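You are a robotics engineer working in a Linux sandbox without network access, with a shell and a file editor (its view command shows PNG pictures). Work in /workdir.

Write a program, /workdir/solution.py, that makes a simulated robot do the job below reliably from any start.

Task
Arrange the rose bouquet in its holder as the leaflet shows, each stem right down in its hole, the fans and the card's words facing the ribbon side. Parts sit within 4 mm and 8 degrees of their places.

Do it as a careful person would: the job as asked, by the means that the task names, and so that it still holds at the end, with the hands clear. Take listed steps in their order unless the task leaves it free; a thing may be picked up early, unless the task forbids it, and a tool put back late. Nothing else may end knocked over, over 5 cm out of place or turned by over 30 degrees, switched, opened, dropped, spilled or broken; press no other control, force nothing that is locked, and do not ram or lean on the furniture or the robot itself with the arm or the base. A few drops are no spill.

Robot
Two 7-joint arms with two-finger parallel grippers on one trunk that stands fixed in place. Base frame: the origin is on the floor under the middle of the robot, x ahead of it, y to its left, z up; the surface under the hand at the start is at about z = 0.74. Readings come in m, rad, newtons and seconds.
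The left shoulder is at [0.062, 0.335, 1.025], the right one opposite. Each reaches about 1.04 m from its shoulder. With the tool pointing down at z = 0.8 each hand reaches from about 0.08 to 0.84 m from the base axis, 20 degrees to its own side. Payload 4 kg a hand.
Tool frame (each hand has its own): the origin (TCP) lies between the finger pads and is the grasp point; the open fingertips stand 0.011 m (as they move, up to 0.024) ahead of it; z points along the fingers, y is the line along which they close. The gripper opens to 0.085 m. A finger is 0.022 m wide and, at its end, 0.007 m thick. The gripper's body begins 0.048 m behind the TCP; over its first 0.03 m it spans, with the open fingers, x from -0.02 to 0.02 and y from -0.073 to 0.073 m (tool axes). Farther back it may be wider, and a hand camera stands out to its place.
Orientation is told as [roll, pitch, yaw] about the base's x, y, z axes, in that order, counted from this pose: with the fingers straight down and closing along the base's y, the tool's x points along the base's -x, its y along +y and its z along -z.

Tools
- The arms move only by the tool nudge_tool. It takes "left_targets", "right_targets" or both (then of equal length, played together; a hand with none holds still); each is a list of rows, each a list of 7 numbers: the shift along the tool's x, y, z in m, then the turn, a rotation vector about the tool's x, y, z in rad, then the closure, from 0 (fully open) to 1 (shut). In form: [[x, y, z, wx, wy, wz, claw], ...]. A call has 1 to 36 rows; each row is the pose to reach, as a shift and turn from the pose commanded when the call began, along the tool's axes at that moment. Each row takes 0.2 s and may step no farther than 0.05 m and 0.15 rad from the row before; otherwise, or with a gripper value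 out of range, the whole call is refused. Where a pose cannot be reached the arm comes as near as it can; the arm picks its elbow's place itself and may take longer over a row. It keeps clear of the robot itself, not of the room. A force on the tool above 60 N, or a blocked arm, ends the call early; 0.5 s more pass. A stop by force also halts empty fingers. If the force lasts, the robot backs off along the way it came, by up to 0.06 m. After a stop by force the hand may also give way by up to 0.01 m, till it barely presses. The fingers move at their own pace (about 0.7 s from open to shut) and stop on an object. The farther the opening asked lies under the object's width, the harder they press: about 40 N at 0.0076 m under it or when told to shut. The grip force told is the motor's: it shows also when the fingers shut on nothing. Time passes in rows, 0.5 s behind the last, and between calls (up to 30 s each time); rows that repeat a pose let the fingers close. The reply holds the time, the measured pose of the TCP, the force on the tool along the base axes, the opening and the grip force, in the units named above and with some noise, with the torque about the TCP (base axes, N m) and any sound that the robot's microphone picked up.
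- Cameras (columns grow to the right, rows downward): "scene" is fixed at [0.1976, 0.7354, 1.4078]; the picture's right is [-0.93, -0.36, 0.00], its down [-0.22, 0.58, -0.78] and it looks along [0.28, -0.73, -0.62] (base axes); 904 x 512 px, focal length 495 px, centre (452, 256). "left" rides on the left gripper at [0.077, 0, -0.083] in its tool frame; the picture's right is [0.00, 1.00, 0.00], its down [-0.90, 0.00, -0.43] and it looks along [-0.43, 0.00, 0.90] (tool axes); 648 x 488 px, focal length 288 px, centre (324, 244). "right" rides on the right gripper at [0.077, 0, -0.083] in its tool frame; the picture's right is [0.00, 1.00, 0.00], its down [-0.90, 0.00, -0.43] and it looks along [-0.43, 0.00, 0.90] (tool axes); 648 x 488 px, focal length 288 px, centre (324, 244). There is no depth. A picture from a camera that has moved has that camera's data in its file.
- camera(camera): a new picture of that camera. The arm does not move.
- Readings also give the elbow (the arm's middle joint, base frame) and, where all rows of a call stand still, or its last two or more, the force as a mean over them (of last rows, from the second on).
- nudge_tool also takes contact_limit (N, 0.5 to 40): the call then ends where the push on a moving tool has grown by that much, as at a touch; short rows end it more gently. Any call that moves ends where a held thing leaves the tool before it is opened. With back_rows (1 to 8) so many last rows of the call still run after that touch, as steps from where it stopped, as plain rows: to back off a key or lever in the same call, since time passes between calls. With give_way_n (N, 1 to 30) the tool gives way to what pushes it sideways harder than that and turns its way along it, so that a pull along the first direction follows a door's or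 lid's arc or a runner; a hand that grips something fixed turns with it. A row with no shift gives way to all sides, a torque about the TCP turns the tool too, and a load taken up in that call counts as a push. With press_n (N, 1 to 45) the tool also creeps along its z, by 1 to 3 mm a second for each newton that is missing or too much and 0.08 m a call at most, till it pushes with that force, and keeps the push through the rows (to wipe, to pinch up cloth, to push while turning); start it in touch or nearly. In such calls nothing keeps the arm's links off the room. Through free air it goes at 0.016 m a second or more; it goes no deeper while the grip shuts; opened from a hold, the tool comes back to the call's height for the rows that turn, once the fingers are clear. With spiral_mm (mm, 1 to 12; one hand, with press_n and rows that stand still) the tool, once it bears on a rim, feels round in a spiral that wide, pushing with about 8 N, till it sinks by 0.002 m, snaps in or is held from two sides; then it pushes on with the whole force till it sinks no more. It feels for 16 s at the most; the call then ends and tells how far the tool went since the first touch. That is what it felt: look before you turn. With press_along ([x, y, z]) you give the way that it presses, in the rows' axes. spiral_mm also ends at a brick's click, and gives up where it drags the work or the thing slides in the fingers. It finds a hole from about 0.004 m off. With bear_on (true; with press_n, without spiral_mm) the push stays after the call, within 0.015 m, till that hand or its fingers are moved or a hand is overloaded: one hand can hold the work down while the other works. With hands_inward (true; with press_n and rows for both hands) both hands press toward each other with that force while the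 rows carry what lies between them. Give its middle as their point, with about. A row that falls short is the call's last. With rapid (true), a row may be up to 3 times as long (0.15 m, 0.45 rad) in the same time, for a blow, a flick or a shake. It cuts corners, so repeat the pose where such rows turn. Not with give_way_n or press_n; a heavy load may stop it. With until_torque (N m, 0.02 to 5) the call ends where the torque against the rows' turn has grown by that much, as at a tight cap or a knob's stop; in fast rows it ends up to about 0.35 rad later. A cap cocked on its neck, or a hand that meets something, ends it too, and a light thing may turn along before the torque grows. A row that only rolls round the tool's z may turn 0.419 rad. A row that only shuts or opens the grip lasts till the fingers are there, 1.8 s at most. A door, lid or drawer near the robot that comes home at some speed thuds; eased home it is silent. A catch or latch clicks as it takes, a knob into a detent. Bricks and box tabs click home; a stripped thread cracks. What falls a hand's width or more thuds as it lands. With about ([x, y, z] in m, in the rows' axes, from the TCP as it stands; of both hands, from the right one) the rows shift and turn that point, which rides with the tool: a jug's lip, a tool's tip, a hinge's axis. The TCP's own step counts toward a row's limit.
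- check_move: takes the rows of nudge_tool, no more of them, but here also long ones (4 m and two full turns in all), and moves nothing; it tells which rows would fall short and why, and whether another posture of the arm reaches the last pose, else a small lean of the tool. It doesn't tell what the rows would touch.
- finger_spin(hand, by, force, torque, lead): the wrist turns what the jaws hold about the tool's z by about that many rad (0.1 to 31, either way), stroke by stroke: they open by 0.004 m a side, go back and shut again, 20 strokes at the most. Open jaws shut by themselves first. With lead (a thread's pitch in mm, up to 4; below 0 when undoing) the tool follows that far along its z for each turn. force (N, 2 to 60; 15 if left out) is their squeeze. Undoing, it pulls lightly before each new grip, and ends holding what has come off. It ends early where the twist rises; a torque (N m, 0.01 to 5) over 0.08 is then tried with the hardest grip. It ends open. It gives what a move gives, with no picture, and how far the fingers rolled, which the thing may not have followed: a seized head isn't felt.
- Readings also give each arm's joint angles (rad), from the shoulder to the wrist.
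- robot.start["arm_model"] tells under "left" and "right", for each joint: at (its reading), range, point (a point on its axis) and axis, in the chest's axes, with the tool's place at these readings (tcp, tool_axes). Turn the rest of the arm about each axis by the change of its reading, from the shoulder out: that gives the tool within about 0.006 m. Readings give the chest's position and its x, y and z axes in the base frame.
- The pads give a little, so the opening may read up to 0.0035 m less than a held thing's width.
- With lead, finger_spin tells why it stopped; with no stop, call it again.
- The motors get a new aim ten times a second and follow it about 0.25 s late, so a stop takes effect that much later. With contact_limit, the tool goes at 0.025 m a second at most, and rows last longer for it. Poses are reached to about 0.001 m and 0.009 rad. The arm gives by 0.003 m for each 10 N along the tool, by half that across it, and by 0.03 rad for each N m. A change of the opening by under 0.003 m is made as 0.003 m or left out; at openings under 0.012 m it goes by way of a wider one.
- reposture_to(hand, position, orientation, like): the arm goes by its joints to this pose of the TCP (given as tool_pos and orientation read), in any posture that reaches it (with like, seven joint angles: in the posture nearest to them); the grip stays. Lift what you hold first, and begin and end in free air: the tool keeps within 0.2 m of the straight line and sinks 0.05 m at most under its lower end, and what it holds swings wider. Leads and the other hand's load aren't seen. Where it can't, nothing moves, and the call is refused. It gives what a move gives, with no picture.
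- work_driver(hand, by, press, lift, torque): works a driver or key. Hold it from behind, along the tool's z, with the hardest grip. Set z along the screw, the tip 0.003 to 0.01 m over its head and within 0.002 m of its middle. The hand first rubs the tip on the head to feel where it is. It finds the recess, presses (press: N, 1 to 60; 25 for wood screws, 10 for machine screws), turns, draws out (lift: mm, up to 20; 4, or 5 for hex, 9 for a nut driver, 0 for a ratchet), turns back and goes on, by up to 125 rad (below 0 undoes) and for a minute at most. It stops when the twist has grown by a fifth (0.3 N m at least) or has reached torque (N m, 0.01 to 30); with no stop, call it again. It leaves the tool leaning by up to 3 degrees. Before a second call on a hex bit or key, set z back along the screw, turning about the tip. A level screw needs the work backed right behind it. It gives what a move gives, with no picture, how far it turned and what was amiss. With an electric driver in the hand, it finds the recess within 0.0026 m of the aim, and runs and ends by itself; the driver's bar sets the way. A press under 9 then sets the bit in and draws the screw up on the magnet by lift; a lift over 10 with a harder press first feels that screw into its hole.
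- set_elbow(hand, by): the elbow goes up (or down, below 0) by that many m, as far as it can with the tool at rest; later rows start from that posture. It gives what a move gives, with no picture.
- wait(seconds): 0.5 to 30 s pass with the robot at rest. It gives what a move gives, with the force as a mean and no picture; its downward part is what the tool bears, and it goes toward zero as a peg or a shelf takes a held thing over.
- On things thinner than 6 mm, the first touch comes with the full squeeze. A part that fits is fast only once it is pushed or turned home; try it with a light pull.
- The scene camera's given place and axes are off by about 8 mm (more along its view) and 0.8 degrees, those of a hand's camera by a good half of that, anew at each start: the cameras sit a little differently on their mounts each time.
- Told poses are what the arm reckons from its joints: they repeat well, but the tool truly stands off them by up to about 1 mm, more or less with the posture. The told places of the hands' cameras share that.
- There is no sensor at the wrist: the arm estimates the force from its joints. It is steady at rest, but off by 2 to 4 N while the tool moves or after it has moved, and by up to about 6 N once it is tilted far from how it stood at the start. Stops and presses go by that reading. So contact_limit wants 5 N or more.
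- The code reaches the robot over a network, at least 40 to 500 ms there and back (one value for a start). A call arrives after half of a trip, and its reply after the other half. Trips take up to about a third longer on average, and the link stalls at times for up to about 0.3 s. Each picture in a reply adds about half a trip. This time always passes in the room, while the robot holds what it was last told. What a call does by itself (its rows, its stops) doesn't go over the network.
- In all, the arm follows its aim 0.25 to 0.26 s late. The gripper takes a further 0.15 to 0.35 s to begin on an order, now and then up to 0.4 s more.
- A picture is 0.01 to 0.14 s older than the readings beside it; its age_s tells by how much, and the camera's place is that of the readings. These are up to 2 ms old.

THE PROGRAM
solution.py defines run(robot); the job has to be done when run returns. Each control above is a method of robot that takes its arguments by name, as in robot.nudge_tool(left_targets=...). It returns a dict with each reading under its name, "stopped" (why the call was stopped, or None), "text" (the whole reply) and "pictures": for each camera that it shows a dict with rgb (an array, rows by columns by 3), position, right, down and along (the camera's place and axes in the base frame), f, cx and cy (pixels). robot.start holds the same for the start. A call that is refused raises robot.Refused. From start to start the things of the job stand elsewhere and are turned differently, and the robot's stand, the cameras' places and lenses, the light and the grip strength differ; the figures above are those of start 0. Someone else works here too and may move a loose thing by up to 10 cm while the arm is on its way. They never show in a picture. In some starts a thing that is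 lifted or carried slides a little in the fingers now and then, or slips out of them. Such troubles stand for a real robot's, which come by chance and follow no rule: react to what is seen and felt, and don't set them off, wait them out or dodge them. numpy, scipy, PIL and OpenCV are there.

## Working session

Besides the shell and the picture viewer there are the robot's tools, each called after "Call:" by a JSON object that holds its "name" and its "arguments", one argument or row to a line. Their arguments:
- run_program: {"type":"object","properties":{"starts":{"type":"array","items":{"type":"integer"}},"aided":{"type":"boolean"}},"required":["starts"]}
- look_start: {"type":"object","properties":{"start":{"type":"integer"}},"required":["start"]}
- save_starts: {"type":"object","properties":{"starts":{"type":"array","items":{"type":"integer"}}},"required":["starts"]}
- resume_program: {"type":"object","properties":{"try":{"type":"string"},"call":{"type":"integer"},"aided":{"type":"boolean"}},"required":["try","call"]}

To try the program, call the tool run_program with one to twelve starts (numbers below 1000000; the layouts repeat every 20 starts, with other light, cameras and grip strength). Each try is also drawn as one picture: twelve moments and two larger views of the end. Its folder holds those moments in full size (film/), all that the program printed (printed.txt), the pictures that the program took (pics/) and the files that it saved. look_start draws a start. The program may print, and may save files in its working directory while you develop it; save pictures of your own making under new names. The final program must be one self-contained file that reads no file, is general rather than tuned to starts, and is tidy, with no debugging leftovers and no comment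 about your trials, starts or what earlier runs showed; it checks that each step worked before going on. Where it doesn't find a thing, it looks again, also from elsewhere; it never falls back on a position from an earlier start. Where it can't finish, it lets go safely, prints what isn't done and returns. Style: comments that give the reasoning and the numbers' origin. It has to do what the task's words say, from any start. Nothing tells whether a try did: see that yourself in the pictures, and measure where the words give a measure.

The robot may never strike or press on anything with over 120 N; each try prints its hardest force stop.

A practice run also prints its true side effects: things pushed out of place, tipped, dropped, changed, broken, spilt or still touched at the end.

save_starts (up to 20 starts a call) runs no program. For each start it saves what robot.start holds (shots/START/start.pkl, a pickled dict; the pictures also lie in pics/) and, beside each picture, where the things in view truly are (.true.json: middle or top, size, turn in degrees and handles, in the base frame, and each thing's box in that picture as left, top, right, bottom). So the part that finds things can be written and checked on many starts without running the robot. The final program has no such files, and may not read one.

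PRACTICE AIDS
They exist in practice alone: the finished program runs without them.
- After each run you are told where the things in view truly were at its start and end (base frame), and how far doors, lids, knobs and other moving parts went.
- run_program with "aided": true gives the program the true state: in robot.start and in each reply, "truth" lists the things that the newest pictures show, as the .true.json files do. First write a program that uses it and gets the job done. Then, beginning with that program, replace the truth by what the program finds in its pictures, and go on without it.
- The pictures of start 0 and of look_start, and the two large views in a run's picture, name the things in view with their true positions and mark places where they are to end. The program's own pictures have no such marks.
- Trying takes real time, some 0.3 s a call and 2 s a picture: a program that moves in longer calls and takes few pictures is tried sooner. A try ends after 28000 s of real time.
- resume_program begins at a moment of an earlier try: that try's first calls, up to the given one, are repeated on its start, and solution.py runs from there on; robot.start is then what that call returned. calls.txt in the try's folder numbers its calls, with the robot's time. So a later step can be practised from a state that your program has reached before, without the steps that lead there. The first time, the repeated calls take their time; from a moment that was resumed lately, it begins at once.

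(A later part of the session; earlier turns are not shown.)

```bash
cd /workdir && cat src/f_scene.py src/g_cell.py
```

```text
# ----------------------------------------------------------------------------------------------
# What is known to be where
# ----------------------------------------------------------------------------------------------

SHOULDERS = Solid.box((-0.3, 0.14), (-0.42, 0.42), (0.5, 1.1))
# Until the table has been seen, all of it is taken as occupied up to the height of the fans, and
# its far side up to that of the leaflet; beyond that come the walls.
UNSEEN = [Solid.box((0.15, 1.5), (-1.5, 1.5), (0.5, TABLE)), Solid.box((0.2, 1.1), (-0.7, 0.7), (TABLE, 0.97)),
          Solid.box((0.7, 1.1), (-0.7, 0.7), (TABLE, 1.02)), Solid.box((1.02, 1.5), (-1.5, 1.5), (0.5, 2.5)),
          Solid.box((-0.5, 1.5), (-1.5, -0.82), (0.5, 2.5))]


class Scene:
    def __init__(self):
        self.table = self.leaflet = self.rack = self.holder = None
        self.slots = arrangement()
        self.loose = []        # the parts that are neither in their slots nor in a hand
        self.stands = []

    def parts(self):
        return self.loose + [slot.part for slot in self.slots if slot.part]

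    def open_slots(self):
        return [slot for slot in self.slots if not slot.part]

    def open_holes(self):
        return [slot for slot in self.open_slots() if slot.depth and (not slot.foam or slot.foam.part)]

    def solids(self, without=None):
        if not self.holder:
            return [SHOULDERS] + UNSEEN
        things = [self.table, self.leaflet, self.rack, self.holder] + self.parts()
        return [SHOULDERS] + self.stands + [solid for thing in things if thing is not without for solid in thing.solids()]

    def goal(self, slot):
        """The pose of the slot's part when it is right down."""
        return self.holder.place @ pose(slot.mouth - slot.depth * Z)

    def heads(self, without=None):
        return [part.middle for part in self.loose if part.kind in ROSES and part is not without]

    def find_furniture(self, views):
        survey = Survey(views)
        table = survey.find_table()
        survey.confine(table)
        leaflet = survey.find_leaflet()
        survey.explain(leaflet.solids(), LEAFLET.colours, 3, True)
        rack, holder = survey.find_rack(), survey.find_holder()
        for kind, thing in zip((TABLE_TOP, LEAFLET, RACK, HOLDER), (table, leaflet, rack, holder)):
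            if not thing or thing.score < 0.2:
                raise Setback(f"the {kind.name} is not to be seen")
        self.table, self.leaflet, self.rack, self.holder = table, leaflet, rack, holder

    def survey(self, views):
        survey = Survey(views)
        survey.confine(self.table)
        survey.explain(self.leaflet.solids(), LEAFLET.colours, 3, True)
        return survey

    # ---- the holder

    def put_holder(self, place):
        for slot in self.slots:
            if slot.part:
                slot.part.place = place @ inverse(self.holder.place) @ slot.part.place
        self.holder.place = place

    def holder_looks(self):
        """The holder with the strips that are in it, as one thing."""
        strips = [slot for slot in self.slots if slot.part and slot.kind in STRIPS]
        return replace(HOLDER, marks=HOLDER.marks + [("green", 0.5, slot.mouth + lattice(np.linspace(-0.1, 0.1, 9), [-0.019, 0.019], 0))
                                                     for slot in strips])

    def follow_holder(self, survey):
        """Looks whether the holder fits the pictures much better somewhere else, and returns whether it does."""
        looks, place = self.holder_looks(), self.holder.place
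        steps, yaw = np.arange(-0.12, 0.125, 0.012), np.arctan2(place[1, 0], place[0, 0])
        here = survey.refine(looks, place, [0.002, 0.002, 0], [0, 0, 0.01])
        if here.score > 0.25 and length(here.middle - self.holder.middle) < 0.006:
            return False
        found = survey.find_level(looks, place[:3, 3] + lattice(steps, steps, 0), yaw + np.arange(-42, 43, 6) * DEG, 4)
        moved = found.score > max(0.15, survey.agreement(looks.marks, place) + 0.15) and \
            length(carry(found.place, SOCKETS) - carry(place, SOCKETS)).max() > 0.006
        if moved:
            self.put_holder(found.place)
        return moved

    def measure_holes(self, survey):
        """Sets the holder by its sockets, and each open hole by its dark dot. Returns the slots that were seen."""
        self.put_holder(survey.refine(self.holder_looks(), self.holder.place, [0.002, 0.002, 0], [0, 0, 0.01]).place)
        dots, found = [dark_dots(view) for view in survey.views], {}
        for slot in self.open_holes():
            mouth = carry(self.holder.place, slot.mouth)
            spots = [view.on_level(pixels, mouth[2]) for view, pixels in zip(survey.views, dots) if len(pixels)]
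            spots = np.reshape([some[np.argmin(length(some - mouth))] for some in spots], (-1, 3))
            spots = spots[length(spots - mouth) < 0.006]
            if len(spots):
                agreeing = length(spots - np.median(spots, 0)) < 0.0015
                if agreeing.any():
                    found[slot] = spots[agreeing].mean(0)
        sockets = [spot for slot, spot in found.items() if slot.kind is FAN]
        if len(sockets) == 2:
            axes = frame(Z, sockets[1] - sockets[0])
            self.put_holder(pose(np.mean(sockets, 0) - axes @ SOCKETS.mean(0), axes))
        for slot, spot in found.items():
            slot.mouth = carry(inverse(self.holder.place), spot)
        return list(found)

    def check_slot(self, survey, slot, seen):
        """Whether the slot's part is to be seen in its place, or None if it is hidden."""
        part = slot.part
        if part.kind in STRIPS:
            holes = [other for other in self.slots if other.foam is slot]
            return any(hole.part for hole in holes) or sum(hole in seen for hole in holes) >= 2
        own = survey.of(part, self.solids(part))
        if not own.views:
            return None
        fit = own.refit(part)
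        if fit.score < 0.1 or fit.axis[2] < np.cos(12 * DEG):
            return False
        part.place = fit.place
        return True

    # ---- the loose parts

    def still_there(self, part, view):
        """Whether one picture from close by shows the part where it is thought to be."""
        return Survey([view]).agreement(part.kind.marks[:1], part.place) > 0

    def take_stock(self, survey, wanted, in_hand=()):
        """Fits the wanted ones of the loose parts anew, and seeks all that are missing or in doubt."""
        holes = survey.holes() if any(slot.kind in STRIPS for slot in self.open_slots()) else None
        survey.explain(self.holder.solids()[:-1 if self.slots[2].part else None], HOLDER.colours)
        for slot in self.slots:
            if slot.part:
                survey.explain(slot.part.solids(), slot.kind.colours, 1)
        for part in list(wanted):
            own = survey.of(part, self.solids(part))
            if part.kind in STRIPS:
                fit = survey.find_strip(part.kind, holes)
                if fit or len(own.views) > 1:
                    part.place, part.score = (fit.place, fit.score) if fit else (part.place, 0)
            elif len(own.views) > 1:
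                fit = own.refit(part, self.heads(part))
                part.place, part.score = fit.place if fit.score > SURE else part.place, fit.score
        missing = collections.Counter(slot.kind for slot in self.open_slots())
        missing.subtract([part.kind for part in self.loose if part.score > SURE] + list(in_hand))
        if max(missing.values(), default=0) > 0:
            for part in self.loose:
                if part.score > SURE:
                    survey.explain(part.solids(), part.kind.colours, 0)
            self.seek(survey, missing, holes)
        for part in self.loose:
            if part.kind is CARD and survey.words_in_front(part.place) < 0:
                part.place = part.place @ spun(np.pi)

    def seek(self, survey, missing, foam_holes):
        """The large things come first, since they could pass for the small ones and not the other way round."""
        holes = np.vstack([carry(self.rack.place, RACK_HOLES)] + [self.goal(slot)[:3, 3] for slot in self.open_holes()])

        def add(part):
            doubted = [old for old in self.loose if old.kind is part.kind and old.score <= SURE]
            if doubted:
                self.loose.remove(min(doubted, key=lambda old: length(old.middle - part.middle)))
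            self.loose.append(part)

        def take(part):
            own = part and survey.of(part, [])
            if part and len(own.views) > 1:
                part.score = own.agreement(part.kind.marks[:1], part.place)
                if part.score > SURE:
                    add(part)
                    survey.explain(part.solids(), part.kind.colours, 0 if part.kind is EUCALYPTUS else 2)
                    if part.kind is FAN:
                        self.stands.append(FAN_STAND.at(part.place))

        for kind in STRIPS:
            if missing[kind] > 0:
                take(survey.find_strip(kind, foam_holes))
        for _ in range(missing[FAN]):
            take(survey.find_fan())
        if missing[CARD] > 0:
            take(survey.find_card(holes))
        heads = [head for kind in ROSES if missing[kind] > 0 for head in survey.find_heads(kind, missing[kind], holes)]
        standing = [head for head in heads if head.standing]
        survey.explain([solid for rose in standing for solid in rose.solids()], {"green", "sage"}, 0)
        for _ in range(missing[EUCALYPTUS]):
            take(survey.find_sprig(holes))
        for rose in standing + survey.find_stems([head for head in heads if not head.standing]):
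            add(rose)


# ----------------------------------------------------------------------------------------------
# Moving about and looking
# ----------------------------------------------------------------------------------------------

# A target is put 11 degrees beside the tool's z: in the middle of what the fingers leave free.
SIGHT = np.array([-np.sin(11 * DEG), 0, np.cos(11 * DEG)])


class Cell:
    """Both arms, and how they get about among the things on the table."""

    def __init__(self, robot):
        self.robot, self.scene = robot, Scene()
        readings = dict(robot.start)
        self.left, self.right = Arm(robot, "left", readings), Arm(robot, "right", readings)

    def other(self, arm):
        return self.right if arm is self.left else self.left

    def resting_posture(self, arm):
        """Drawn back and swung to the arm's own side, high over the table."""
        swing = np.sign(arm.shoulder[1] * arm.joint_axes[0, 2]) * 0.35
        return np.array([swing, 0.1, 0, 1.4, 0, 1.5, np.clip(arm.angles[6], -2, 2)])

    def unfold(self):
        """Brings both arms from whatever posture they start in to the elbow-up one."""
        for arm in (self.right, self.left):
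            arm.glide(shifted(arm.tool, Z * max(0, 1.12 - arm.tool[2, 3])))
            arm.reposture(self.resting_posture(arm))

    def travel(self, arm, goal, make_way=True):
        """Takes the arm to a posture; the other arm makes way if it has to."""
        other = self.other(arm)
        way = None
        if arm.room(goal[None], other.solids())[0] > 0.03 or not make_way:
            way = arm.route(goal, self.scene.solids() + other.solids())
        if way is None and make_way:
            self.rest(other)
            way = arm.route(goal, self.scene.solids() + other.solids())
        if way is None:
            raise Setback(f"no clear way for the {arm.side} arm")
        arm.follow(way)

    def rest(self, arm):
        way = arm.route(self.resting_posture(arm), self.scene.solids() + self.other(arm).solids())
        if way is None:
            raise Setback(f"no clear way back for the {arm.side} arm")
        arm.follow(way)

    def snap(self, arm):
        picture = self.robot.camera(camera=arm.side)["pictures"][arm.side]
        own = [solid.at(arm.tool) for solid in finger_solids(arm.width) + HAND_SOLIDS[:1]]
        own += arm.load.solids(arm.tool @ arm.hold) if arm.load else []
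        return View(picture, arm, own + self.other(arm).solids())

    def viewpoint(self, arm, target, azimuth, slope, distance, solids):
        """A posture that looks at the target from about this side, slope and distance, or None.

        The picture is best upright, with the fingers beyond the target; where the arm can't do
        that, it is rolled, and then the viewpoint is shifted.
        """
        shifts = itertools.product((0, 0.2, -0.2, 0.4), (1, 0.85, 1.2, 1.4), (0, 0.3, -0.3), np.arange(-3, 5) * np.pi / 4)
        costs, tools = [], []
        for steeper, farther, aside, roll in shifts:
            outward = heading(azimuth + aside, min(slope + steeper, 1.55))
            axes = frame(-outward, -Z) @ turn(roll * Z) @ frame(SIGHT, X).T
            tools.append(pose(target + outward * distance * farther - axes @ CAMERA_PLACE, axes))
            costs.append(4 * abs(steeper) + 3 * abs(farther - 1) + 2 * abs(aside) + 0.35 * abs(roll))
        for batch in np.array_split(np.argsort(costs), 12):
            postures, reached = arm.solve(np.array(tools)[batch])
            if reached.any():
                postures, cost = postures[reached], np.array(costs)[batch][reached]
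                cost += 0.15 * np.abs(postures - arm.angles).max(1) + 100 * (arm.room(postures, solids) < 0.025)
                if cost.min() < 100:
                    return postures[np.argmin(cost)]
        return None

    def round_about(self, arm, target, slope, distance, count):
        """Sights from all sides of the target, turned so that the least is in their way."""
        solids = [solid for solid in self.scene.solids() if solid.distance(target) > 0.01]
        facing = np.arctan2(*(arm.shoulder - target)[1::-1])
        rings = [facing + (share + np.arange(count)) * 2 * np.pi / count for share in (0, 0.5, 0.25, 0.75)]
        azimuths = min(rings, key=lambda ring: sum(any(solid.hides(target + distance * heading(azimuth, slope), target)
                                                       for solid in solids) for azimuth in ring))
        return [(target, azimuth, slope, distance) for azimuth in azimuths]

    def look(self, arm, sights):
        """Pictures from these (target, azimuth, slope, distance), in the order that winds the wrist least."""
        postures = [self.viewpoint(arm, *sight, self.scene.solids()) for sight in sights]
        postures = sorted((p for p in postures if p is not None), key=lambda p: p[6])
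        if postures and abs(postures[-1][6] - arm.angles[6]) < abs(postures[0][6] - arm.angles[6]):
            postures.reverse()
        views = []
        for posture in postures:
            self.travel(arm, posture)
            views.append(self.snap(arm))
        return views


def overview(middle, phase=0.0):
    """Sights that cover half the table. The slanting ones tell heights; the steep ones see between
    the things, and they aim apart, without which the camera's mount could not be told from them."""
    ring = [(middle, phase + n * np.pi / 3, 57 * DEG, 0.42) for n in range(6)]
    offsets = [[0.08, 0.13, 0], [-0.08, -0.13, 0], [0.1, -0.1, 0], [-0.1, 0.1, 0]]
    return ring + [(middle + offset, phase + azimuth * DEG, 80 * DEG, 0.38) for offset, azimuth in zip(offsets, (90, 270, 180, 0))]
```

```bash
cd /workdir && cat src/h_plan.py src/i_hands.py
```

```text
# ----------------------------------------------------------------------------------------------
# Choosing the part, the arm and the grip
# ----------------------------------------------------------------------------------------------

APPROACH = 0.06       # the fingers come and go along their own line over this distance
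HOVER = 0.05          # a part begins its way down this far over its hole
EASY = 1.2            # a plan of this cost is taken without a search for a better one
DETOUR = 2.5          # the cost of laying a flower down and gripping it anew


@dataclass(eq=False)
class Visit:
    """The tool's pose at a thing, with the straight ways to it and away from it."""
    tool: np.ndarray
    way_in: np.ndarray     # from that pose to where the way in begins
    way_out: np.ndarray
    posture: np.ndarray    # where the way in begins
    cost: float


@dataclass(eq=False)
class Plan:
    arm: Arm
    part: Thing
    grip: Grip
    pick: Visit
    slot: Slot             # None if the part is only to be laid down where it can be gripped better
    cost: float


def skin_gaps(skins, tools, solids, enough):
    return np.min([clearance(carry(tools, skin), solids, enough) for skin in skins], 0)


def assess(arm, tools, way_in, way_out, opening, solids):
    """What it costs to visit each of these poses, and the postures to begin with. Poses that are out
    of reach, or that leave too little room, cost infinitely much."""
    costs, postures = np.zeros(len(tools)), np.zeros((len(tools), 7))
    ways = [np.broadcast_to(way, (len(tools), 3)) for way in (way_in, way_out)]
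    wrists = carry(tools, -0.31 * Z)
    chosen = np.flatnonzero((tools[:, 2, 2] < -0.15) & (length(wrists - arm.shoulder) < 0.74))
    near = [solid for solid in solids if len(chosen) and solid.distance(tools[chosen, :3, 3]).min() < 0.42]
    # The fingers need 1 mm and would like 6; the hand, farther from what was looked at, 5 and 15.
    for skins, least, ample in ((finger_skins(opening), 0.001, 0.006), (HAND_SKINS, 0.005, 0.015)):
        gaps = np.full(len(tools), ample)
        for shift in [0 * ways[0]] + [share * way for way in ways for share in (0.15, 0.4, 0.7, 1)]:
            if len(chosen):
                gaps[chosen] = np.minimum(gaps[chosen], skin_gaps(skins, shifted(tools, shift)[chosen], near, ample))
                chosen = chosen[gaps[chosen] > least]
        costs += 1.5 * ((ample - gaps) / (ample - least)) ** 2
    if len(chosen):
        postures[chosen], reached = arm.solve(shifted(tools, ways[0])[chosen])
        chosen = chosen[reached]
    angles = postures.copy()
    for shift in (0 * ways[0], ways[1]):
        if len(chosen):
            ends, reached = arm.converge(shifted(tools, shift)[chosen], angles[chosen], 10)
            room = clearance(arm.link_points(ends), solids, 0.1) - LINK_RADIUS
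            sound = reached & (room > 0.01) & (np.abs(ends - angles[chosen]).max(1) < 0.7)
            angles[chosen] = ends
            # A wrist that is nearly straight, or an elbow, makes the joints race in a straight move.
            costs[chosen] += ramp(np.abs(ends[:, 5]), 0.5, 0.15) + 0.3 * ramp(ends[:, 3], 0.7, 0.4)
            chosen = chosen[sound]
    costs += 0.1 * np.abs(postures[:, 4]) + 0.03 * np.abs(postures[:, 6]) + 0.5 * (postures[:, 5] < 0)
    return np.where(np.isin(np.arange(len(tools)), chosen), costs, np.inf), postures


def best_visits(arm, grips, tools, way_in, way_out, openings, solids, surcharge=0.0):
    """The best visit with each grip, of its row of tool poses. A way of None leads along the fingers."""
    visits = {}
    ways = [-APPROACH * tools[..., :3, 2] if way is None else np.broadcast_to(way, tools.shape[:2] + (3,))
            for way in (way_in, way_out)]
    for opening in sorted(set(openings)):
        rows = np.flatnonzero(np.equal(openings, opening))
        costs, postures = assess(arm, tools[rows].reshape(-1, 4, 4), *(way[rows].reshape(-1, 3) for way in ways), opening, solids)
        costs = costs.reshape(len(rows), -1) + np.broadcast_to(surcharge, tools.shape[:2])[rows]
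        for row, cost, posture in zip(rows, costs, postures.reshape(len(rows), -1, 7)):
            best = np.argmin(cost)
            if np.isfinite(cost[best]):
                visits[grips[row]] = Visit(tools[row, best], ways[0][row, best], ways[1][row, best], posture[best], cost[best])
    return visits


def way_up(part, solids):
    """The shift that takes the part out from among its neighbours, and a cost for brushing them."""
    if part.standing or part.kind in STRIPS:
        return 0.07 * Z, 0.0
    shifts = 0.07 * unit([Z + lean * heading(azimuth) for lean in (0, 0.5, 1) for azimuth in np.arange(8) * np.pi / 4])
    skin = np.vstack([solid.skin(0.006) for solid in part.solids()])
    points = skin + shifts[:, None, None] * np.linspace(0.15, 1, 7)[:, None, None]
    costs = 100 * (0.003 - clearance(points, solids, 0.003)).mean(1) + 4 * length(shifts[:, :2])
    return shifts[np.argmin(costs)], costs.min()


class Planner:
    def __init__(self, cell):
        self.cell, self.scene = cell, cell.scene
        self.failures = []     # tool poses at which a pick came to nothing

    def picks(self, arm, part, grips):
        solids = self.scene.solids(part)
        if not part.standing and part.kind not in STRIPS:
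            # What the part lies on may not be known, so the fingers stay above its lowest point.
            lowest = min(solid.skin(0.01)[:, 2].min() for solid in part.solids())
            solids.append(Solid.rod(0.03, [*part.middle[:2], TABLE - 0.01], [*part.middle[:2], lowest - 0.004]))
        lift, brush = way_up(part, solids)
        tools = part.place @ spun(np.array(part.kind.turns)) @ np.array([grip.place for grip in grips])[:, None]
        surcharge = np.full(tools.shape[:2], brush)
        for failure in self.failures:
            alike = np.einsum("...ij,ij->...", tools[..., :3, 1:3], failure[:3, 1:3]) / 2
            surcharge += ramp(alike, 0.85, 1) * (length(tools[..., :3, 3] - failure[:3, 3]) < 0.015)
        return best_visits(arm, grips, tools, None, lift, [grip.opening for grip in grips], solids, surcharge)

    def seats(self, arm, slot, grips, holds):
        """Visits to a slot, for the part held in these ways."""
        tools = self.scene.goal(slot) @ spun(np.array(slot.kind.turns)) @ inverse(np.array(holds))[:, None]
        rise = slot.depth + HOVER if slot.depth else 0.09
        return best_visits(arm, grips, tools, rise * Z, None, [grip.release for grip in grips], self.scene.solids())

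    def nearer_first(self, point):
        return sorted((self.cell.left, self.cell.right), key=lambda arm: length(arm.shoulder - point))

    def direct(self, parts, slots, arms=None):
        """The best way to take one of the parts straight to one of the slots, or None."""
        best, seats = None, {}
        for part in parts:
            for arm in arms or self.nearer_first(part.middle):
                if best and best.cost < EASY:
                    return best
                grips = [grip for grip in part.kind.grips if grip.final]
                picks = self.picks(arm, part, grips)
                for slot in slots:
                    if not picks or slot.kind is not part.kind:
                        continue
                    if (arm, slot) not in seats:
                        seats[arm, slot] = self.seats(arm, slot, grips, [inverse(grip.place) for grip in grips])
                    for grip in picks.keys() & seats[arm, slot].keys():
                        # A row is best filled from its middle, so that one side is always free.
                        cost = grip.cost + picks[grip].cost + seats[arm, slot][grip].cost + 5 * abs(slot.mouth[0])
                        if not best or cost < best.cost:
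                            best = Plan(arm, part, grip, picks[grip], slot, cost)
        return best

    def bed(self, arm, kind, grip, hold, near):
        """A visit that lays a flower on the open table, or None. The wrist comes at its head best if
        that points 70 degrees beside the shoulder. If the hand is in the way, only the tip is set down."""
        spots = carry(self.scene.table.place, lattice(np.arange(0.11, 0.6, 0.03), np.arange(0.16, 1.4, 0.03), 0))
        things = self.scene.solids(self.scene.table) + [Solid.rod(0.2, *carry(self.scene.holder.place, np.outer([0, 0.1], Z)))]
        rooms = clearance(spots[:, None] + 0.06 * Z, things, 0.15)
        costs = length(spots - near) + 2 * np.abs(length((spots - arm.shoulder)[:, :2]) - 0.52) - 8 * rooms
        for spot in spots[np.argsort(costs)[:12:3]]:
            azimuth = np.arctan2(*(arm.shoulder - spot)[1::-1])
            asides, raised = lattice(np.multiply(both_ways(45, 70, 95), DEG), [0, 0.4, 0.8], 0).T[:2]
            beds = pose(spot) @ spun(azimuth + asides) @ shifted(kind.lying, -0.5 * kind.size * X) @ pose(axes=turn(np.outer(-raised, Y)))
            tools = (beds[:, None] @ spun(np.array(kind.turns)) @ inverse(hold)).reshape(1, -1, 4, 4)
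            surcharge = np.repeat(2 * np.abs(np.abs(asides) - 70 * DEG) + 4 * raised, len(kind.turns))
            visits = best_visits(arm, [grip], shifted(tools, 0.002 * Z), HOVER * Z, None, [grip.release], self.scene.solids(), surcharge)
            if visits:
                return visits[grip]
        return None

    def detour(self, parts):
        """The best way to take up one of these flowers and lay it down in the open, or None."""
        plans = [Plan(arm, part, grip, pick, None, grip.cost + pick.cost + DETOUR * (1 + part.laid) + 2 * rank)
                 for part in parts if part.kind.lying is not None
                 for rank, arm in enumerate(self.nearer_first(part.middle - 0.1 * Y))
                 for grip, pick in self.picks(arm, part, [grip for grip in part.kind.grips if grip.place[2, 2] > -0.8]).items()]
        for plan in sorted(plans, key=lambda plan: plan.cost)[:6]:
            if self.bed(plan.arm, plan.part.kind, plan.grip, inverse(plan.grip.place), plan.part.middle):
                return plan
        return None

    def choose(self, parts, slots):
        """The next move toward filling one of the slots with one of the parts, or None."""
        plan = self.direct(sorted(parts, key=lambda part: not part.standing), slots)
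        if not plan or plan.cost > DETOUR:
            plan = min(filter(None, [plan, self.detour(parts)]), key=lambda plan: plan.cost, default=None)
        if plan or not parts:
            return plan

        def gap(other):
            return clearance(np.vstack([solid.skin(0.02) for part in parts for solid in part.solids()])[None], other.solids(), 1)[0]

        # None of them can be gripped, so what is nearest to them is taken away.
        in_the_way = sorted((other for other in self.scene.loose if other not in parts and other.laid < 2 and gap(other) < 0.08), key=gap)
        return next(filter(None, (self.detour([other]) for other in in_the_way)), None)

    def station(self, arm, watcher):
        """Where to show the load to the other hand's camera: four tool poses a quarter turn apart, the
        posture for the first of them, and the watcher's posture."""
        kind, side, solids = arm.load.kind, np.sign(arm.shoulder[1]), self.scene.solids()
        load = np.vstack([solid.skin(0.02) for solid in arm.load.solids(arm.hold)])
        swept = [Solid.rod(length(load[:, :2]).max() + 0.02, 0, load[:, 2].max()), Solid.rod(0.09, -0.08, 0.02), Solid.rod(0.125, -0.17, -0.08)]
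        swept_skin = np.vstack([solid.skin(0.03) for solid in swept])
        spots = pose(lattice(np.arange(0.38, 0.56, 0.04), side * np.arange(0.1, 0.45, 0.05), np.arange(0.92, 1.2, 0.02)), TOOL_AT_REST)
        spots = spots[clearance(carry(spots, swept_skin), solids, 0.03) > 0.02]
        costs = 2 * spots[:, 2, 3] + length(spots[:, :2, 3] - [0.46, 0.24 * side])
        for spot in spots[np.argsort(costs)[::7][:12]]:
            target = carry(spot, carry(arm.hold, kind.bare / 2 * Z)[2] * Z)
            azimuth = np.arctan2(*(watcher.shoulder + 0.2 * X - target)[1::-1])
            blocked = solids + [solid.at(spot) for solid in swept + HAND_SOLIDS[-1:]]
            lookout = self.cell.viewpoint(watcher, target, azimuth, 12 * DEG, 0.25, blocked)
            if lookout is None:
                continue
            # Seen end on, a slanting stem would hide behind its head: it is shown at 45 degrees to the sight line.
            eye = carry(watcher.forward(lookout)[0][0], CAMERA_PLACE)
            sight = unit((eye - target) * [1, 1, 0])
            places = shifted(spot, np.outer([-0.024, -0.008, 0.008, 0.024], np.cross(Z, sight)))
            postures = arm.converge(places, self.cell.resting_posture(arm), 30)[0]
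            postures[:, 6] = np.sign(arm.angles[6] or 1) * np.array([3, 1, -1, -3]) * np.pi / 4
            facing = arm.forward(postures[0])[0][0, :3, 0]
            offset = np.arctan2(np.cross(sight, facing)[2], sight @ facing) % (np.pi / 2) - np.pi / 4
            postures[:, 6] += np.clip(offset, -0.4, 0.4) * -np.sign(arm.forward(postures[0])[2][0, 6, 2])
            tools = arm.forward(postures)[0]
            if (length(tools[:, :3, 3] - places[:, :3, 3]) < 0.002).all():
                return tools, postures[0], lookout
        raise Setback(f"no place to look at the {kind.name} in the hand")


# ----------------------------------------------------------------------------------------------
# Handling one part
# ----------------------------------------------------------------------------------------------

TOUCH = 6.0            # N: the force reading wanders by up to 4 N while the arm moves
CREEP = 0.0012         # per row: a stop comes 0.25 s late, and each further mm pushes with 3 N more


def ring(radius, count):
    return [radius * heading(2 * np.pi * n / count) for n in range(count)]


class Hands:
    def __init__(self, cell, planner):
        self.cell, self.scene, self.planner = cell, cell.scene, planner

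    def check_load(self, arm):
        if not arm.holds_something():
            raise Setback(f"the {arm.load.kind.name} is no longer in the {arm.side} hand")

    def feel(self, arm, goal, last=0.012):
        """Goes straight to a pose, slowly over the last stretch, and stops at a touch. Returns how far short it ends."""
        way = arm.tool[:3, 3] - goal[:3, 3]
        stopped = length(way) > last + 0.002 and arm.glide(shifted(goal, last * unit(way)), 0.004, contact_limit=TOUCH)
        stopped = stopped or arm.glide(goal, 1.5 * CREEP, contact_limit=TOUCH)
        return length(arm.tool[:3, 3] - goal[:3, 3]) if stopped else 0.0

    def pick(self, plan):
        arm, part, grip, visit = plan.arm, plan.part, plan.grip, plan.pick
        arm.set_opening(grip.opening)
        self.cell.travel(arm, visit.posture)
        arm.glide(shifted(visit.tool, visit.way_in))
        if not self.scene.still_there(part, self.cell.snap(arm)):
            part.score = 0
            raise Setback(f"the {part.kind.name} is no longer where it was seen")
        part.score = 0         # whatever happens from here on may shift it
        short = self.feel(arm, visit.tool)
        if short < 0.004:
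            arm.glide(shifted(arm.tool, unit(visit.way_in) * 0.001 * (short > 0)))
            arm.set_opening(0)
        if short >= 0.004 or not arm.holds_something() or not 0.45 * grip.width < arm.width < grip.width + 0.004:
            fault = "the fingers met something on their way to" if short >= 0.004 else f"the fingers shut to {arm.width * 1000:.0f} mm on"
            arm.set_opening(grip.opening)
            arm.glide(shifted(arm.tool, visit.way_in), 0.01)
            self.planner.failures.append(visit.tool)
            raise Setback(f"{fault} the {part.kind.name}")
        self.scene.loose.remove(part)
        arm.load, arm.grip, arm.hold = part, grip, inverse(grip.place)
        arm.glide(shifted(arm.tool, visit.way_out), 0.005)
        self.check_load(arm)

    def gauge(self, arm):
        """Measures how the stem sits in the fingers.

        The other hand's camera stands still while the wrist spins in quarter turns, so its own error
        cancels. The hand steps aside each time: the stem is what differs between the pictures.
        """
        kind, watcher = arm.load.kind, self.cell.other(arm)
        tools, posture, lookout = self.planner.station(arm, watcher)
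        self.cell.travel(arm, posture)
        self.cell.travel(watcher, lookout, make_way=False)
        views = []
        for tool in tools:
            arm.glide(tool)
            self.check_load(arm)
            view = self.cell.snap(watcher)
            view.told = inverse(arm.tool) @ view.told
            views.append(view)
        found = Survey(views, change_evidence(views)).find_held(kind, arm.hold, arm.grip)
        if found.score < SURE:
            raise Setback(f"the stem of the {kind.name} is not to be seen in the hand")
        arm.hold = found.place

    def let_go(self, arm, visit):
        part = arm.load
        part.place, arm.load = arm.tool @ arm.hold, None
        arm.set_opening(arm.grip.release)
        arm.glide(shifted(arm.tool, visit.way_out), 0.006)
        return part

    def seat(self, arm, slot):
        """Sets the load into its slot. Where it meets the rim, it is lifted and tried a little aside:
        sliding it over the foam would turn it in the fingers."""
        visit = self.planner.seats(arm, slot, [arm.grip], [arm.hold]).get(arm.grip)
        if not visit:
            raise Setback(f"the {slot.name} can't be set in as it is held")
        self.cell.travel(arm, visit.posture)
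        self.check_load(arm)
        depth = slot.depth or STRIP_DEPTHS[slot.kind]
        asides = [0 * Z] + (ring(0.0025, 6) + ring(0.0045, 10) if slot.depth else ring(0.0015, 6))
        for number, aside in enumerate(asides):
            down = shifted(visit.tool, aside)
            over = shifted(down, (depth + 0.007) * Z)
            if number:
                arm.glide(shifted(arm.tool, (over - arm.tool)[2, 3] * Z), 0.004)
            elif self.feel(arm, over, 0) > 0.005:
                break
            arm.glide(over)
            self.check_load(arm)
            touched = (arm.glide(shifted(down, (depth - 0.012) * Z), CREEP, contact_limit=TOUCH)
                       or arm.glide(shifted(down, -0.008 * Z), 1.5 * CREEP, contact_limit=TOUCH + 2))
            self.check_load(arm)
            if not touched:
                break
            if (arm.tool - down)[2, 3] < 0.005:
                arm.glide(shifted(arm.tool, 0.001 * Z))
                slot.part = self.let_go(arm, visit)
                slot.part.place, slot.part.standing = self.scene.goal(slot), True
                return
        arm.glide(shifted(visit.tool, visit.way_in), 0.005)
        raise Setback(f"the {slot.name} did not go down")

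    def lay_down(self, arm, near):
        kind = arm.load.kind
        visit = self.planner.bed(arm, kind, arm.grip, arm.hold, near)
        if not visit:
            raise Setback(f"no place to lay the {kind.name} down")
        self.cell.travel(arm, visit.posture)
        self.check_load(arm)
        self.feel(arm, shifted(visit.tool, -0.002 * Z), 0.02)
        part = self.let_go(arm, visit)
        self.scene.loose.append(replace(part, standing=False, score=1.0, laid=part.laid + 1))
```

```bash
cd /workdir && cat src/j_job.py exp/debug.py exp/common.py off.py t4.py build.py; ls runs | tail -20; ls tmp | head -80
```

```text
# ----------------------------------------------------------------------------------------------
# The job
# ----------------------------------------------------------------------------------------------

MOST_SETBACKS = 25


class Job:
    def __init__(self, robot):
        self.cell = Cell(robot)
        self.scene, self.planner = self.cell.scene, Planner(self.cell)
        self.hands = Hands(self.cell, self.planner)
        self.surveys = 0
        self.inspector = None      # the arm that has measured the holder since it was last touched

    def survey_table(self):
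        """Pictures of the whole table, from other sides each time."""
        views, phase = [], 0.2 + 0.4 * self.surveys
        self.surveys += 1
        for arm, middle in ((self.cell.right, [0.49, -0.28, 0.78]), (self.cell.left, [0.46, 0.24, 0.78])):
            own = self.cell.look(arm, overview(np.array(middle), phase))
            if not self.scene.holder:
                calibrate(arm, own)
                balance(arm, own)
            views += own
        if not self.scene.holder:
            self.scene.find_furniture(views)
        self.scene.take_stock(self.scene.survey(views), self.scene.loose)

    def inspect(self, arm, slot):
        """Measures the holder with the camera of the arm that will fill it, and checks what is in it."""
        for _ in range(3):
            target = carry(self.scene.holder.place, slot.mouth * [0.6, 0.5, 1])
            survey = Survey(self.cell.look(arm, self.cell.round_about(arm, target, 73 * DEG, 0.24, 3)))
            if not self.scene.follow_holder(survey):
                break
        seen = self.scene.measure_holes(survey)
        self.inspector = arm
        for filled in self.scene.slots:
            if filled.part and self.scene.check_slot(survey, filled, seen) is False:
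                filled.part = None
                raise Setback(f"the {filled.name} is not in its place")

    def look_closely(self, arm, part):
        count, slope = (3, 62 * DEG) if part.standing or part.kind in STRIPS else (4, 58 * DEG)
        target = carry(part.place, part.kind.middle * (1 if part.standing else 0.7))
        views = self.cell.look(arm, self.cell.round_about(arm, target, slope, 0.25, count))
        near = [other for other in self.scene.loose if length(other.middle - part.middle) < 0.12]
        self.scene.take_stock(self.scene.survey(views), near)
        return [other for other in self.scene.loose if other.score > SURE and length(other.middle - part.middle) < 0.12]

    def next_plan(self):
        """A plan whose part, and whose slot, the acting arm has just seen for itself."""
        seen = {}
        for _ in range(8):
            slots = [slot for slot in self.scene.open_slots() if slot.step == self.scene.open_slots()[0].step]
            parts = [part for part in self.scene.loose if any(slot.kind is part.kind for slot in slots)]
            doubted = [part for part in parts if part.score <= SURE and part not in seen]
            parts = [part for part in parts if part.score > SURE]
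            plan = None if doubted else self.planner.choose([part for part in parts if seen.get(part)] or parts, slots)
            if doubted:
                arm = self.planner.nearer_first(doubted[0].middle)[0]
                seen = {doubted[0]: None, **dict.fromkeys(self.look_closely(arm, doubted[0]), arm)}
            elif not plan:
                self.survey_table()
                raise Setback(f"no part for the {slots[0].name} " + ("can be gripped" if parts else "is to be seen"))
            elif plan.slot and self.inspector is not plan.arm:
                self.inspect(plan.arm, plan.slot)
                seen = dict.fromkeys(self.look_closely(plan.arm, plan.part), plan.arm)
            elif seen.get(plan.part) is not plan.arm:
                seen = dict.fromkeys(self.look_closely(plan.arm, plan.part), plan.arm)
            else:
                return plan
        raise Setback("the parts don't look the same from one look to the next")

    def move_part(self):
        plan = self.next_plan()
        arm, origin = plan.arm, plan.part.middle
        self.hands.pick(plan)
        if not plan.slot:
            self.hands.lay_down(arm, origin)
            return
        for attempt in range(3):
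            try:
                if plan.slot.depth:
                    self.hands.gauge(arm)
                self.inspector = None
                self.hands.seat(arm, plan.slot)
                return
            except Setback as setback:
                if not arm.holds_something():
                    raise
                print(setback)
                self.inspect(arm, plan.slot)
        self.hands.lay_down(arm, origin)

    def do(self):
        self.cell.unfold()
        setbacks = 0
        while self.scene.open_slots() and setbacks < MOST_SETBACKS:
            try:
                if not self.scene.holder:
                    self.survey_table()
                self.move_part()
            except Setback as setback:
                print(setback)
                setbacks += 1
                for arm in (self.cell.left, self.cell.right):
                    if arm.load and not arm.holds_something():
                        arm.load = None
        for arm in (self.cell.left, self.cell.right):
            self.cell.rest(arm)
        for slot in self.scene.open_slots():
            print(f"Not done: the {slot.name}")


def run(robot):
    Job(robot).do()
# ---- debugging hooks (never part of the final program)
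import os,pickle,time,traceback
np.set_printoptions(precision=4,suppress=True,linewidth=200)
_T=open('trace.txt','w',buffering=1); _S={'pics':0,'truth':[],'calls':0,'t':0,'depth':0}; _L=open('log.pkl','wb')
def _log(*a): print('%4d %6.1f'%(_S['calls'],_S['t']),' '*_S['depth'],*a,file=_T)
def _dump(**k): pickle.dump(k,_L); _L.flush()
def _sl(g): return round(np.arctan2(-g.place[0,2],-g.place[2,2])/DEG)
def _state(sc):
    f=lambda t: t and (t.kind.name,t.place.copy(),t.score,t.standing,t.laid)
    return dict(furn=[f(t) for t in (sc.table,sc.leaflet,sc.rack,sc.holder)],loose=[f(t) for t in sc.loose],slots=[(s.mouth.copy(),f(s.part)) for s in sc.slots],stands=[s.place for s in sc.stands])
def _err(t,place=None):
    place=t.place if place is None else place
    nm=t.kind.name.split(); key={'holder':'holder','rose':'rose','strip':nm[0],'card':'card','sprig':'euc','fan':'fan'}[nm[-1]]
    c=carry(place,{'holder':0.035}.get(key,-t.kind.size/2 if nm[-1]=='strip' else t.kind.size/2)*Z)
    tr=min([x for x in _S['truth'] if key in x['name']],key=lambda x:length(c-x['centre']),default=None)
    tl=np.arccos(min(1,place[2,2]))/DEG
    return f"{t.kind.name[:5]}@{c.round(3)} t{tl:.0f} s{t.score:.2f}"+(f" err{((c-tr['centre'])*1000).round(1)} tt{tr.get('tilt')}" if tr and length(c-tr['centre'])<0.2 else '')
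def _wrap(cls,name,before=None,after=None):
    f=getattr(cls,name)
    def g(*a,**k):
        t0=time.process_time()
        if before: _log('>',name,before(*a,**k)); _S['depth']+=1
        try: r=f(*a,**k)
        except Setback as e: _log('! SETBACK',name,e); raise
        finally: _S['depth']-=bool(before)
        if after: _log('<',name,after(r,*a,**k),'[%.1fs]'%(time.process_time()-t0))
        return r
    setattr(cls,name,g)
class _Robot:
    def __init__(s,r): s._r=r; s.start=r.start; s.Refused=r.Refused
    def __getattr__(s,n):
        f=getattr(s._r,n)
        def g(**k):
            r=f(**k); _S['calls']+=1; _S['t']=r.get('t',_S['t'])
            if n=='camera':
                _S['pics']+=1; _S['last']=r['pictures'][k['camera']]
                for t in r.get('truth') or []:
                    _S['truth']=[o for o in _S['truth'] if not (o['name']==t['name'] and length(np.subtract(o['centre'],t['centre']))<0.02) and o['n']>_S['pics']-24]+[dict(t,n=_S['pics'])]
            return r
        return g
_call=Arm.call
def _c(self,name,**k):
    w=self.width; r=_call(self,name,**k)
    if r or 'contact_limit' in k or abs(w-self.width)>0.0015 or name!='nudge_tool':
        _log('  ',self.side[0],name[:5],k.get('contact_limit',''),self.tool[:3,3],'F',self.read('wrist_force').round(1),'w%.1f g%.0f'%(self.width*1e3,self.read('grasp_force')),(r or '')[:70].replace('the force on the tool changed by as much as','TOUCH'))
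    return r
Arm.call=_c
_snap=Cell.snap
def _s(self,arm):
    v=_snap(self,arm); v.n=_S['pics']; v.call=_S['calls']
    _dump(what='snap',n=v.n,call=v.call,side=arm.side,pic={k:x for k,x in _S['last'].items() if k!='rgb'},parts=[(s.place,s.half,s.is_round) for s in v.robot_parts],mount=arm.mount,cast=arm.cast,truth=_S['truth'],tools={a.side:a.tool for a in (self.left,self.right)},q={a.side:a.angles for a in (self.left,self.right)})
    return v
Cell.snap=_s
def _b(self,survey,wanted,*a):
    _dump(what='stock',call=_S['calls'],views=[v.n for v in survey.views],state=_state(self),wanted=[self.loose.index(p) for p in wanted]); self._old={p:p.place for p in self.loose}
    return f'pics {[v.call for v in survey.views]}'
_wrap(Scene,'take_stock',_b,lambda r,self,survey,wanted,*a:f'{len(self.loose)} loose'+''.join('\n'+' '*20+('' if p in self._old else 'NEW ')+_err(p) for p in self.loose if p not in self._old or p.place is not self._old[p] or p.score<=SURE))
def _b2(self,survey):
    _dump(what='holder',call=_S['calls'],views=[v.n for v in survey.views],state=_state(self)); return f'pics {[v.call for v in survey.views]}'
_wrap(Scene,'follow_holder',_b2,lambda r,self,*a:f'moved {r}')
_wrap(Scene,'measure_holes',None,lambda r,self,*a:_err(self.holder)+' '+' '.join(f'{self.slots.index(s)}:{((s.mouth-n.mouth)[:2]*1e3).round(1)}' for s,n in zip(self.slots,arrangement()) if s in r))
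_wrap(Scene,'still_there',None,lambda r,self,part,view:f'{r} {Survey([view]).agreement(part.kind.marks[:1],part.place):.2f} {_err(part)}')
def _b3(self,parts,slots):
    _dump(what='choose',call=_S['calls'],state=_state(self.scene),parts=[self.scene.loose.index(p) for p in parts],failures=list(self.failures)); return len(parts)
_wrap(Planner,'choose',_b3,lambda p,*a:p and f"{p.arm.side} {_err(p.part)} slant {_sl(p.grip)} w{p.grip.width} cost {p.cost:.1f} -> {p.slot.name if p.slot else 'LAY'}")
_wrap(Hands,'pick',lambda self,p:f'{p.part.kind.name} {p.pick.tool[:3,3]}')
def _g(r,self,arm):
    d=arm.grip.place@arm.hold
    return f"tip {(d[:3,3]*1e3).round(1)} tilt {(d[:2,2]/DEG).round(1)} "+_err(arm.load,arm.tool@arm.hold)
_wrap(Hands,'gauge',lambda *a:'',_g)
def _fh(r,self,kind,hold,grip):
    _dump(what='gauge',call=_S['calls'],views=[v.n for v in self.views],told=[v.told for v in self.views],kind=kind.name,hold=hold,grip=grip.place,found=r.place); return f'{r.score:.2f} pics {[v.call for v in self.views]}'
_wrap(Survey,'find_held',None,_fh)
_wrap(Planner,'seats',None,None)
def _sb(self,arm,slot):
    return f"{slot.name} goal {self.scene.goal(slot)[:3,3]}"
_wrap(Hands,'seat',_sb)
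_wrap(Hands,'let_go',lambda self,arm,v:f"off {((arm.tool-v.tool)[:3,3]*1e3).round(1)} mm")
_wrap(Hands,'lay_down',lambda *a:'')
_wrap(Job,'inspect',lambda self,arm,slot:arm.side)
_wrap(Job,'look_closely',lambda self,arm,p:arm.side+' '+_err(p))
_wrap(Job,'survey_table',lambda *a:'')
_print=print
def print(*a,**k):
    if 'file' in k: return _print(*a,**k)
    _log('PRINT',*a); _S['said']=_S.get('said',0)+1
    if not str(a[0]).startswith('Not done'):
        if _S['said']<=12: _print('%d: %s'%(_S['calls'],str(a[0])[:90]))
        if _S['said']>_LIMIT: raise KeyboardInterrupt
    elif not _S.get('nd'): _S['nd']=1; _print(*a,'...')
_LIMIT=8
_run=run
def run(robot):
    t0=time.time()
    try: _run(_Robot(robot))
    except KeyboardInterrupt: _print('ABORTED')
    except Exception: traceback.print_exc(file=_T); _print(traceback.format_exc()[-700:])
    _print('real',round(time.time()-t0),'cpu',round(time.process_time()),'pics',_S['pics'])
import os,pickle,time
KINDS={k.name:k for k in (RED,PINK,WHITE,EUCALYPTUS,CARD,FAN,LOW,MEDIUM,TALL,HOLDER,RACK,LEAFLET,TABLE_TOP)}
def preset(cell):
    k=int(os.getcwd().split('start')[-1].split('_')[0])%20; k=k+20 if k<10 else k
    sc=cell.scene
    F=[Thing(KINDS[n],p,s,st) for n,p,s,st in pickle.load(open(f'/workdir/tmp/found{k}.pkl','rb'))]
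    sc.table,sc.leaflet,sc.rack,sc.holder=F[:4]; sc.loose=F[4:]
    sc.stands=[FAN_STAND.at(t.place) for t in sc.loose if t.kind is FAN]
    return k
import os; os.environ['OPENBLAS_NUM_THREADS']='1'
import pickle,sys,time,json,glob,subprocess
subprocess.run([sys.executable,'/workdir/build.py','lib'])
from lib import *
from mont import mont
np.set_printoptions(precision=4,suppress=True,linewidth=170)
class FakeRobot:
    def __init__(s,k=0): s.start=pickle.load(open(f'/workdir/shots/{k%20}/start.pkl','rb'))
def load(k,tags=None,recal=False):
    f=sorted(glob.glob(f'/workdir/runs/0[01][9012]_start{k}/log.pkl'))[-1]
    L=pickle.load(open(f,'rb')); cell=Cell(FakeRobot(k)); V={}
    T=[]
    for l in L:
        v=View(l['pic'],getattr(cell,l['side']),[x.at(l['tool']) for x in finger_solids(l['width'])+HAND_SOLIDS[:1]]); V.setdefault(l['tag'],[]).append(v)
        for t in l['truth']:
            if not any(o['name']==t['name'] and np.abs(np.subtract(o['centre'],t['centre'])).max()<0.006 for o in T): T.append(t)
    c=f.replace('log.pkl','mount.pkl')
    if recal or not os.path.exists(c):
        n=(calibrate(cell.left,V['L']+V['HL']),calibrate(cell.right,V['R']+V['HR']+V['R2'])) if k<20 else (calibrate(cell.left,V['L']),calibrate(cell.right,V['R']))
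        print('matches',n)
        pickle.dump((cell.left.mount,cell.right.mount),open(c,'wb'))
    cell.left.mount,cell.right.mount=pickle.load(open(c,'rb'))
    balance(cell.left,V['L']);balance(cell.right,V['R'])
    return cell,V,T
def bgr(a): return np.ascontiguousarray(a[...,::-1])

def draw(v,things,scale=1,marks=True):
    im=cv2.resize(bgr(v.rgb),None,fx=scale,fy=scale,interpolation=cv2.INTER_CUBIC)
    for t in things:
        for c,w,p in t.kind.marks:
            for u in (v.project(carry(t.place,p))+0.5)*scale-0.5:
                if abs(u).max()<5000: cv2.circle(im,tuple(np.round(u*16).astype(int)),12,(255,255,0) if w>0 else (255,0,255),-1,cv2.LINE_AA,4)
    return im
from off import *
KINDS={k.name:k for k in (RED,PINK,WHITE,EUCALYPTUS,CARD,FAN,LOW,MEDIUM,TALL,HOLDER,RACK,LEAFLET,TABLE_TOP)}
def setup(k):
    cell=Cell(FakeRobot(k)); sc=cell.scene
    F=[Thing(KINDS[n],p,s,st) for n,p,s,st in pickle.load(open(f'tmp/found{k}.pkl','rb'))]
    sc.table,sc.leaflet,sc.rack,sc.holder=F[:4]; sc.loose=F[4:]
    sc.stands=[FAN_STAND.at(t.place) for t in sc.loose if t.kind is FAN]
    return cell,sc
def slant(g): return round(np.arctan2(-g.place[0,2],-g.place[2,2])/DEG)
if __name__=='__main__':
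  for k in map(int,sys.argv[1:]):
    cell,sc=setup(k); pl=Planner(cell); out=[]; t0=time.process_time(); ids={p:i for i,p in enumerate(sc.loose)}
    for it in range(40):
        if not sc.open_slots(): break
        step=sc.open_slots()[0].step; slots=[s for s in sc.open_slots() if s.step==step]
        parts=[p for p in sc.loose if any(s.kind is p.kind for s in slots)]
        plan=pl.choose(parts,slots)
        if plan:
            slot,part=plan.slot,plan.part
            if plan.cost>1.2 or not slot: out.append(f"{'' if slot else '~' if part in parts else '~~'}{part.kind.name[:2]}{ids[part]}{'' if part.standing or part.kind in STRIPS else '_'}{'s' if plan.grip.width==STEM else ''}{plan.arm.side[0].upper()}{slant(plan.grip)}:{plan.cost:.1f}")
            if not slot:
                v=pl.bed(plan.arm,part.kind,plan.grip,inverse(plan.grip.place),part.middle); P=v.tool@inverse(plan.grip.place)
                part.place=pose([*P[:2,3],TABLE])@spun(np.arctan2(P[1,2],P[0,2]))@part.kind.lying; part.laid+=1; part.standing=False
                continue
        else:
            slot=slots[0]; part=next((p for p in parts if p.kind is slot.kind),None)
            if part is None: out.append('MISS')
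            else:
                gs=[g for g in part.kind.grips if g.final]
                out.append(f"**{part.kind.name[:2]}{ids[part]}"+str([(len(pl.picks(a,part,gs)),len(pl.picks(a,part,part.kind.grips)),len(pl.seats(a,slot,gs,[inverse(g.place) for g in gs]))) for a in (cell.left,cell.right)]).replace(' ',''))
        if part: sc.loose.remove(part)
        slot.part=Thing(slot.kind,sc.goal(slot),1,True)
    print(k,' '.join(out),round(time.process_time()-t0),flush=True)
"""build.py [exp file]: src/*.py -> lib.py (always) and solution.py (plus the experiment's run, if given)"""
import sys,glob,os
os.chdir('/workdir')
text=''.join(open(f).read() for f in sorted(glob.glob('src/*.py')))
open('lib.py','w').write(text)
if len(sys.argv)>1 and sys.argv[1]=='lib': sys.exit()
if len(sys.argv)>1: text+='\n\n'+open(sys.argv[1]).read()
open('solution.py','w').write(text)
print(len(text.splitlines()),'lines')
011_start19
012_start20
012_start21
012_start22
012_start23
012_start24
012_start25
012_start26
012_start27
012_start28
012_start29
013_start15
013_start24
014_start25
014_start28
014_start30
015_start25
015_start28
016_start28
016_start30
a.png
b.png
found10.pkl
found11.pkl
found12.pkl
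found13.pkl
found14.pkl
found15.pkl
found16.pkl
found17.pkl
found18.pkl
found19.pkl
found20.pkl
found21.pkl
found22.pkl
found23.pkl
found24.pkl
found25.pkl
found26.pkl
found27.pkl
found28.pkl
found29.pkl
l0.png
l1.png
o1.txt
o2.txt
r0.png
r1.png
```

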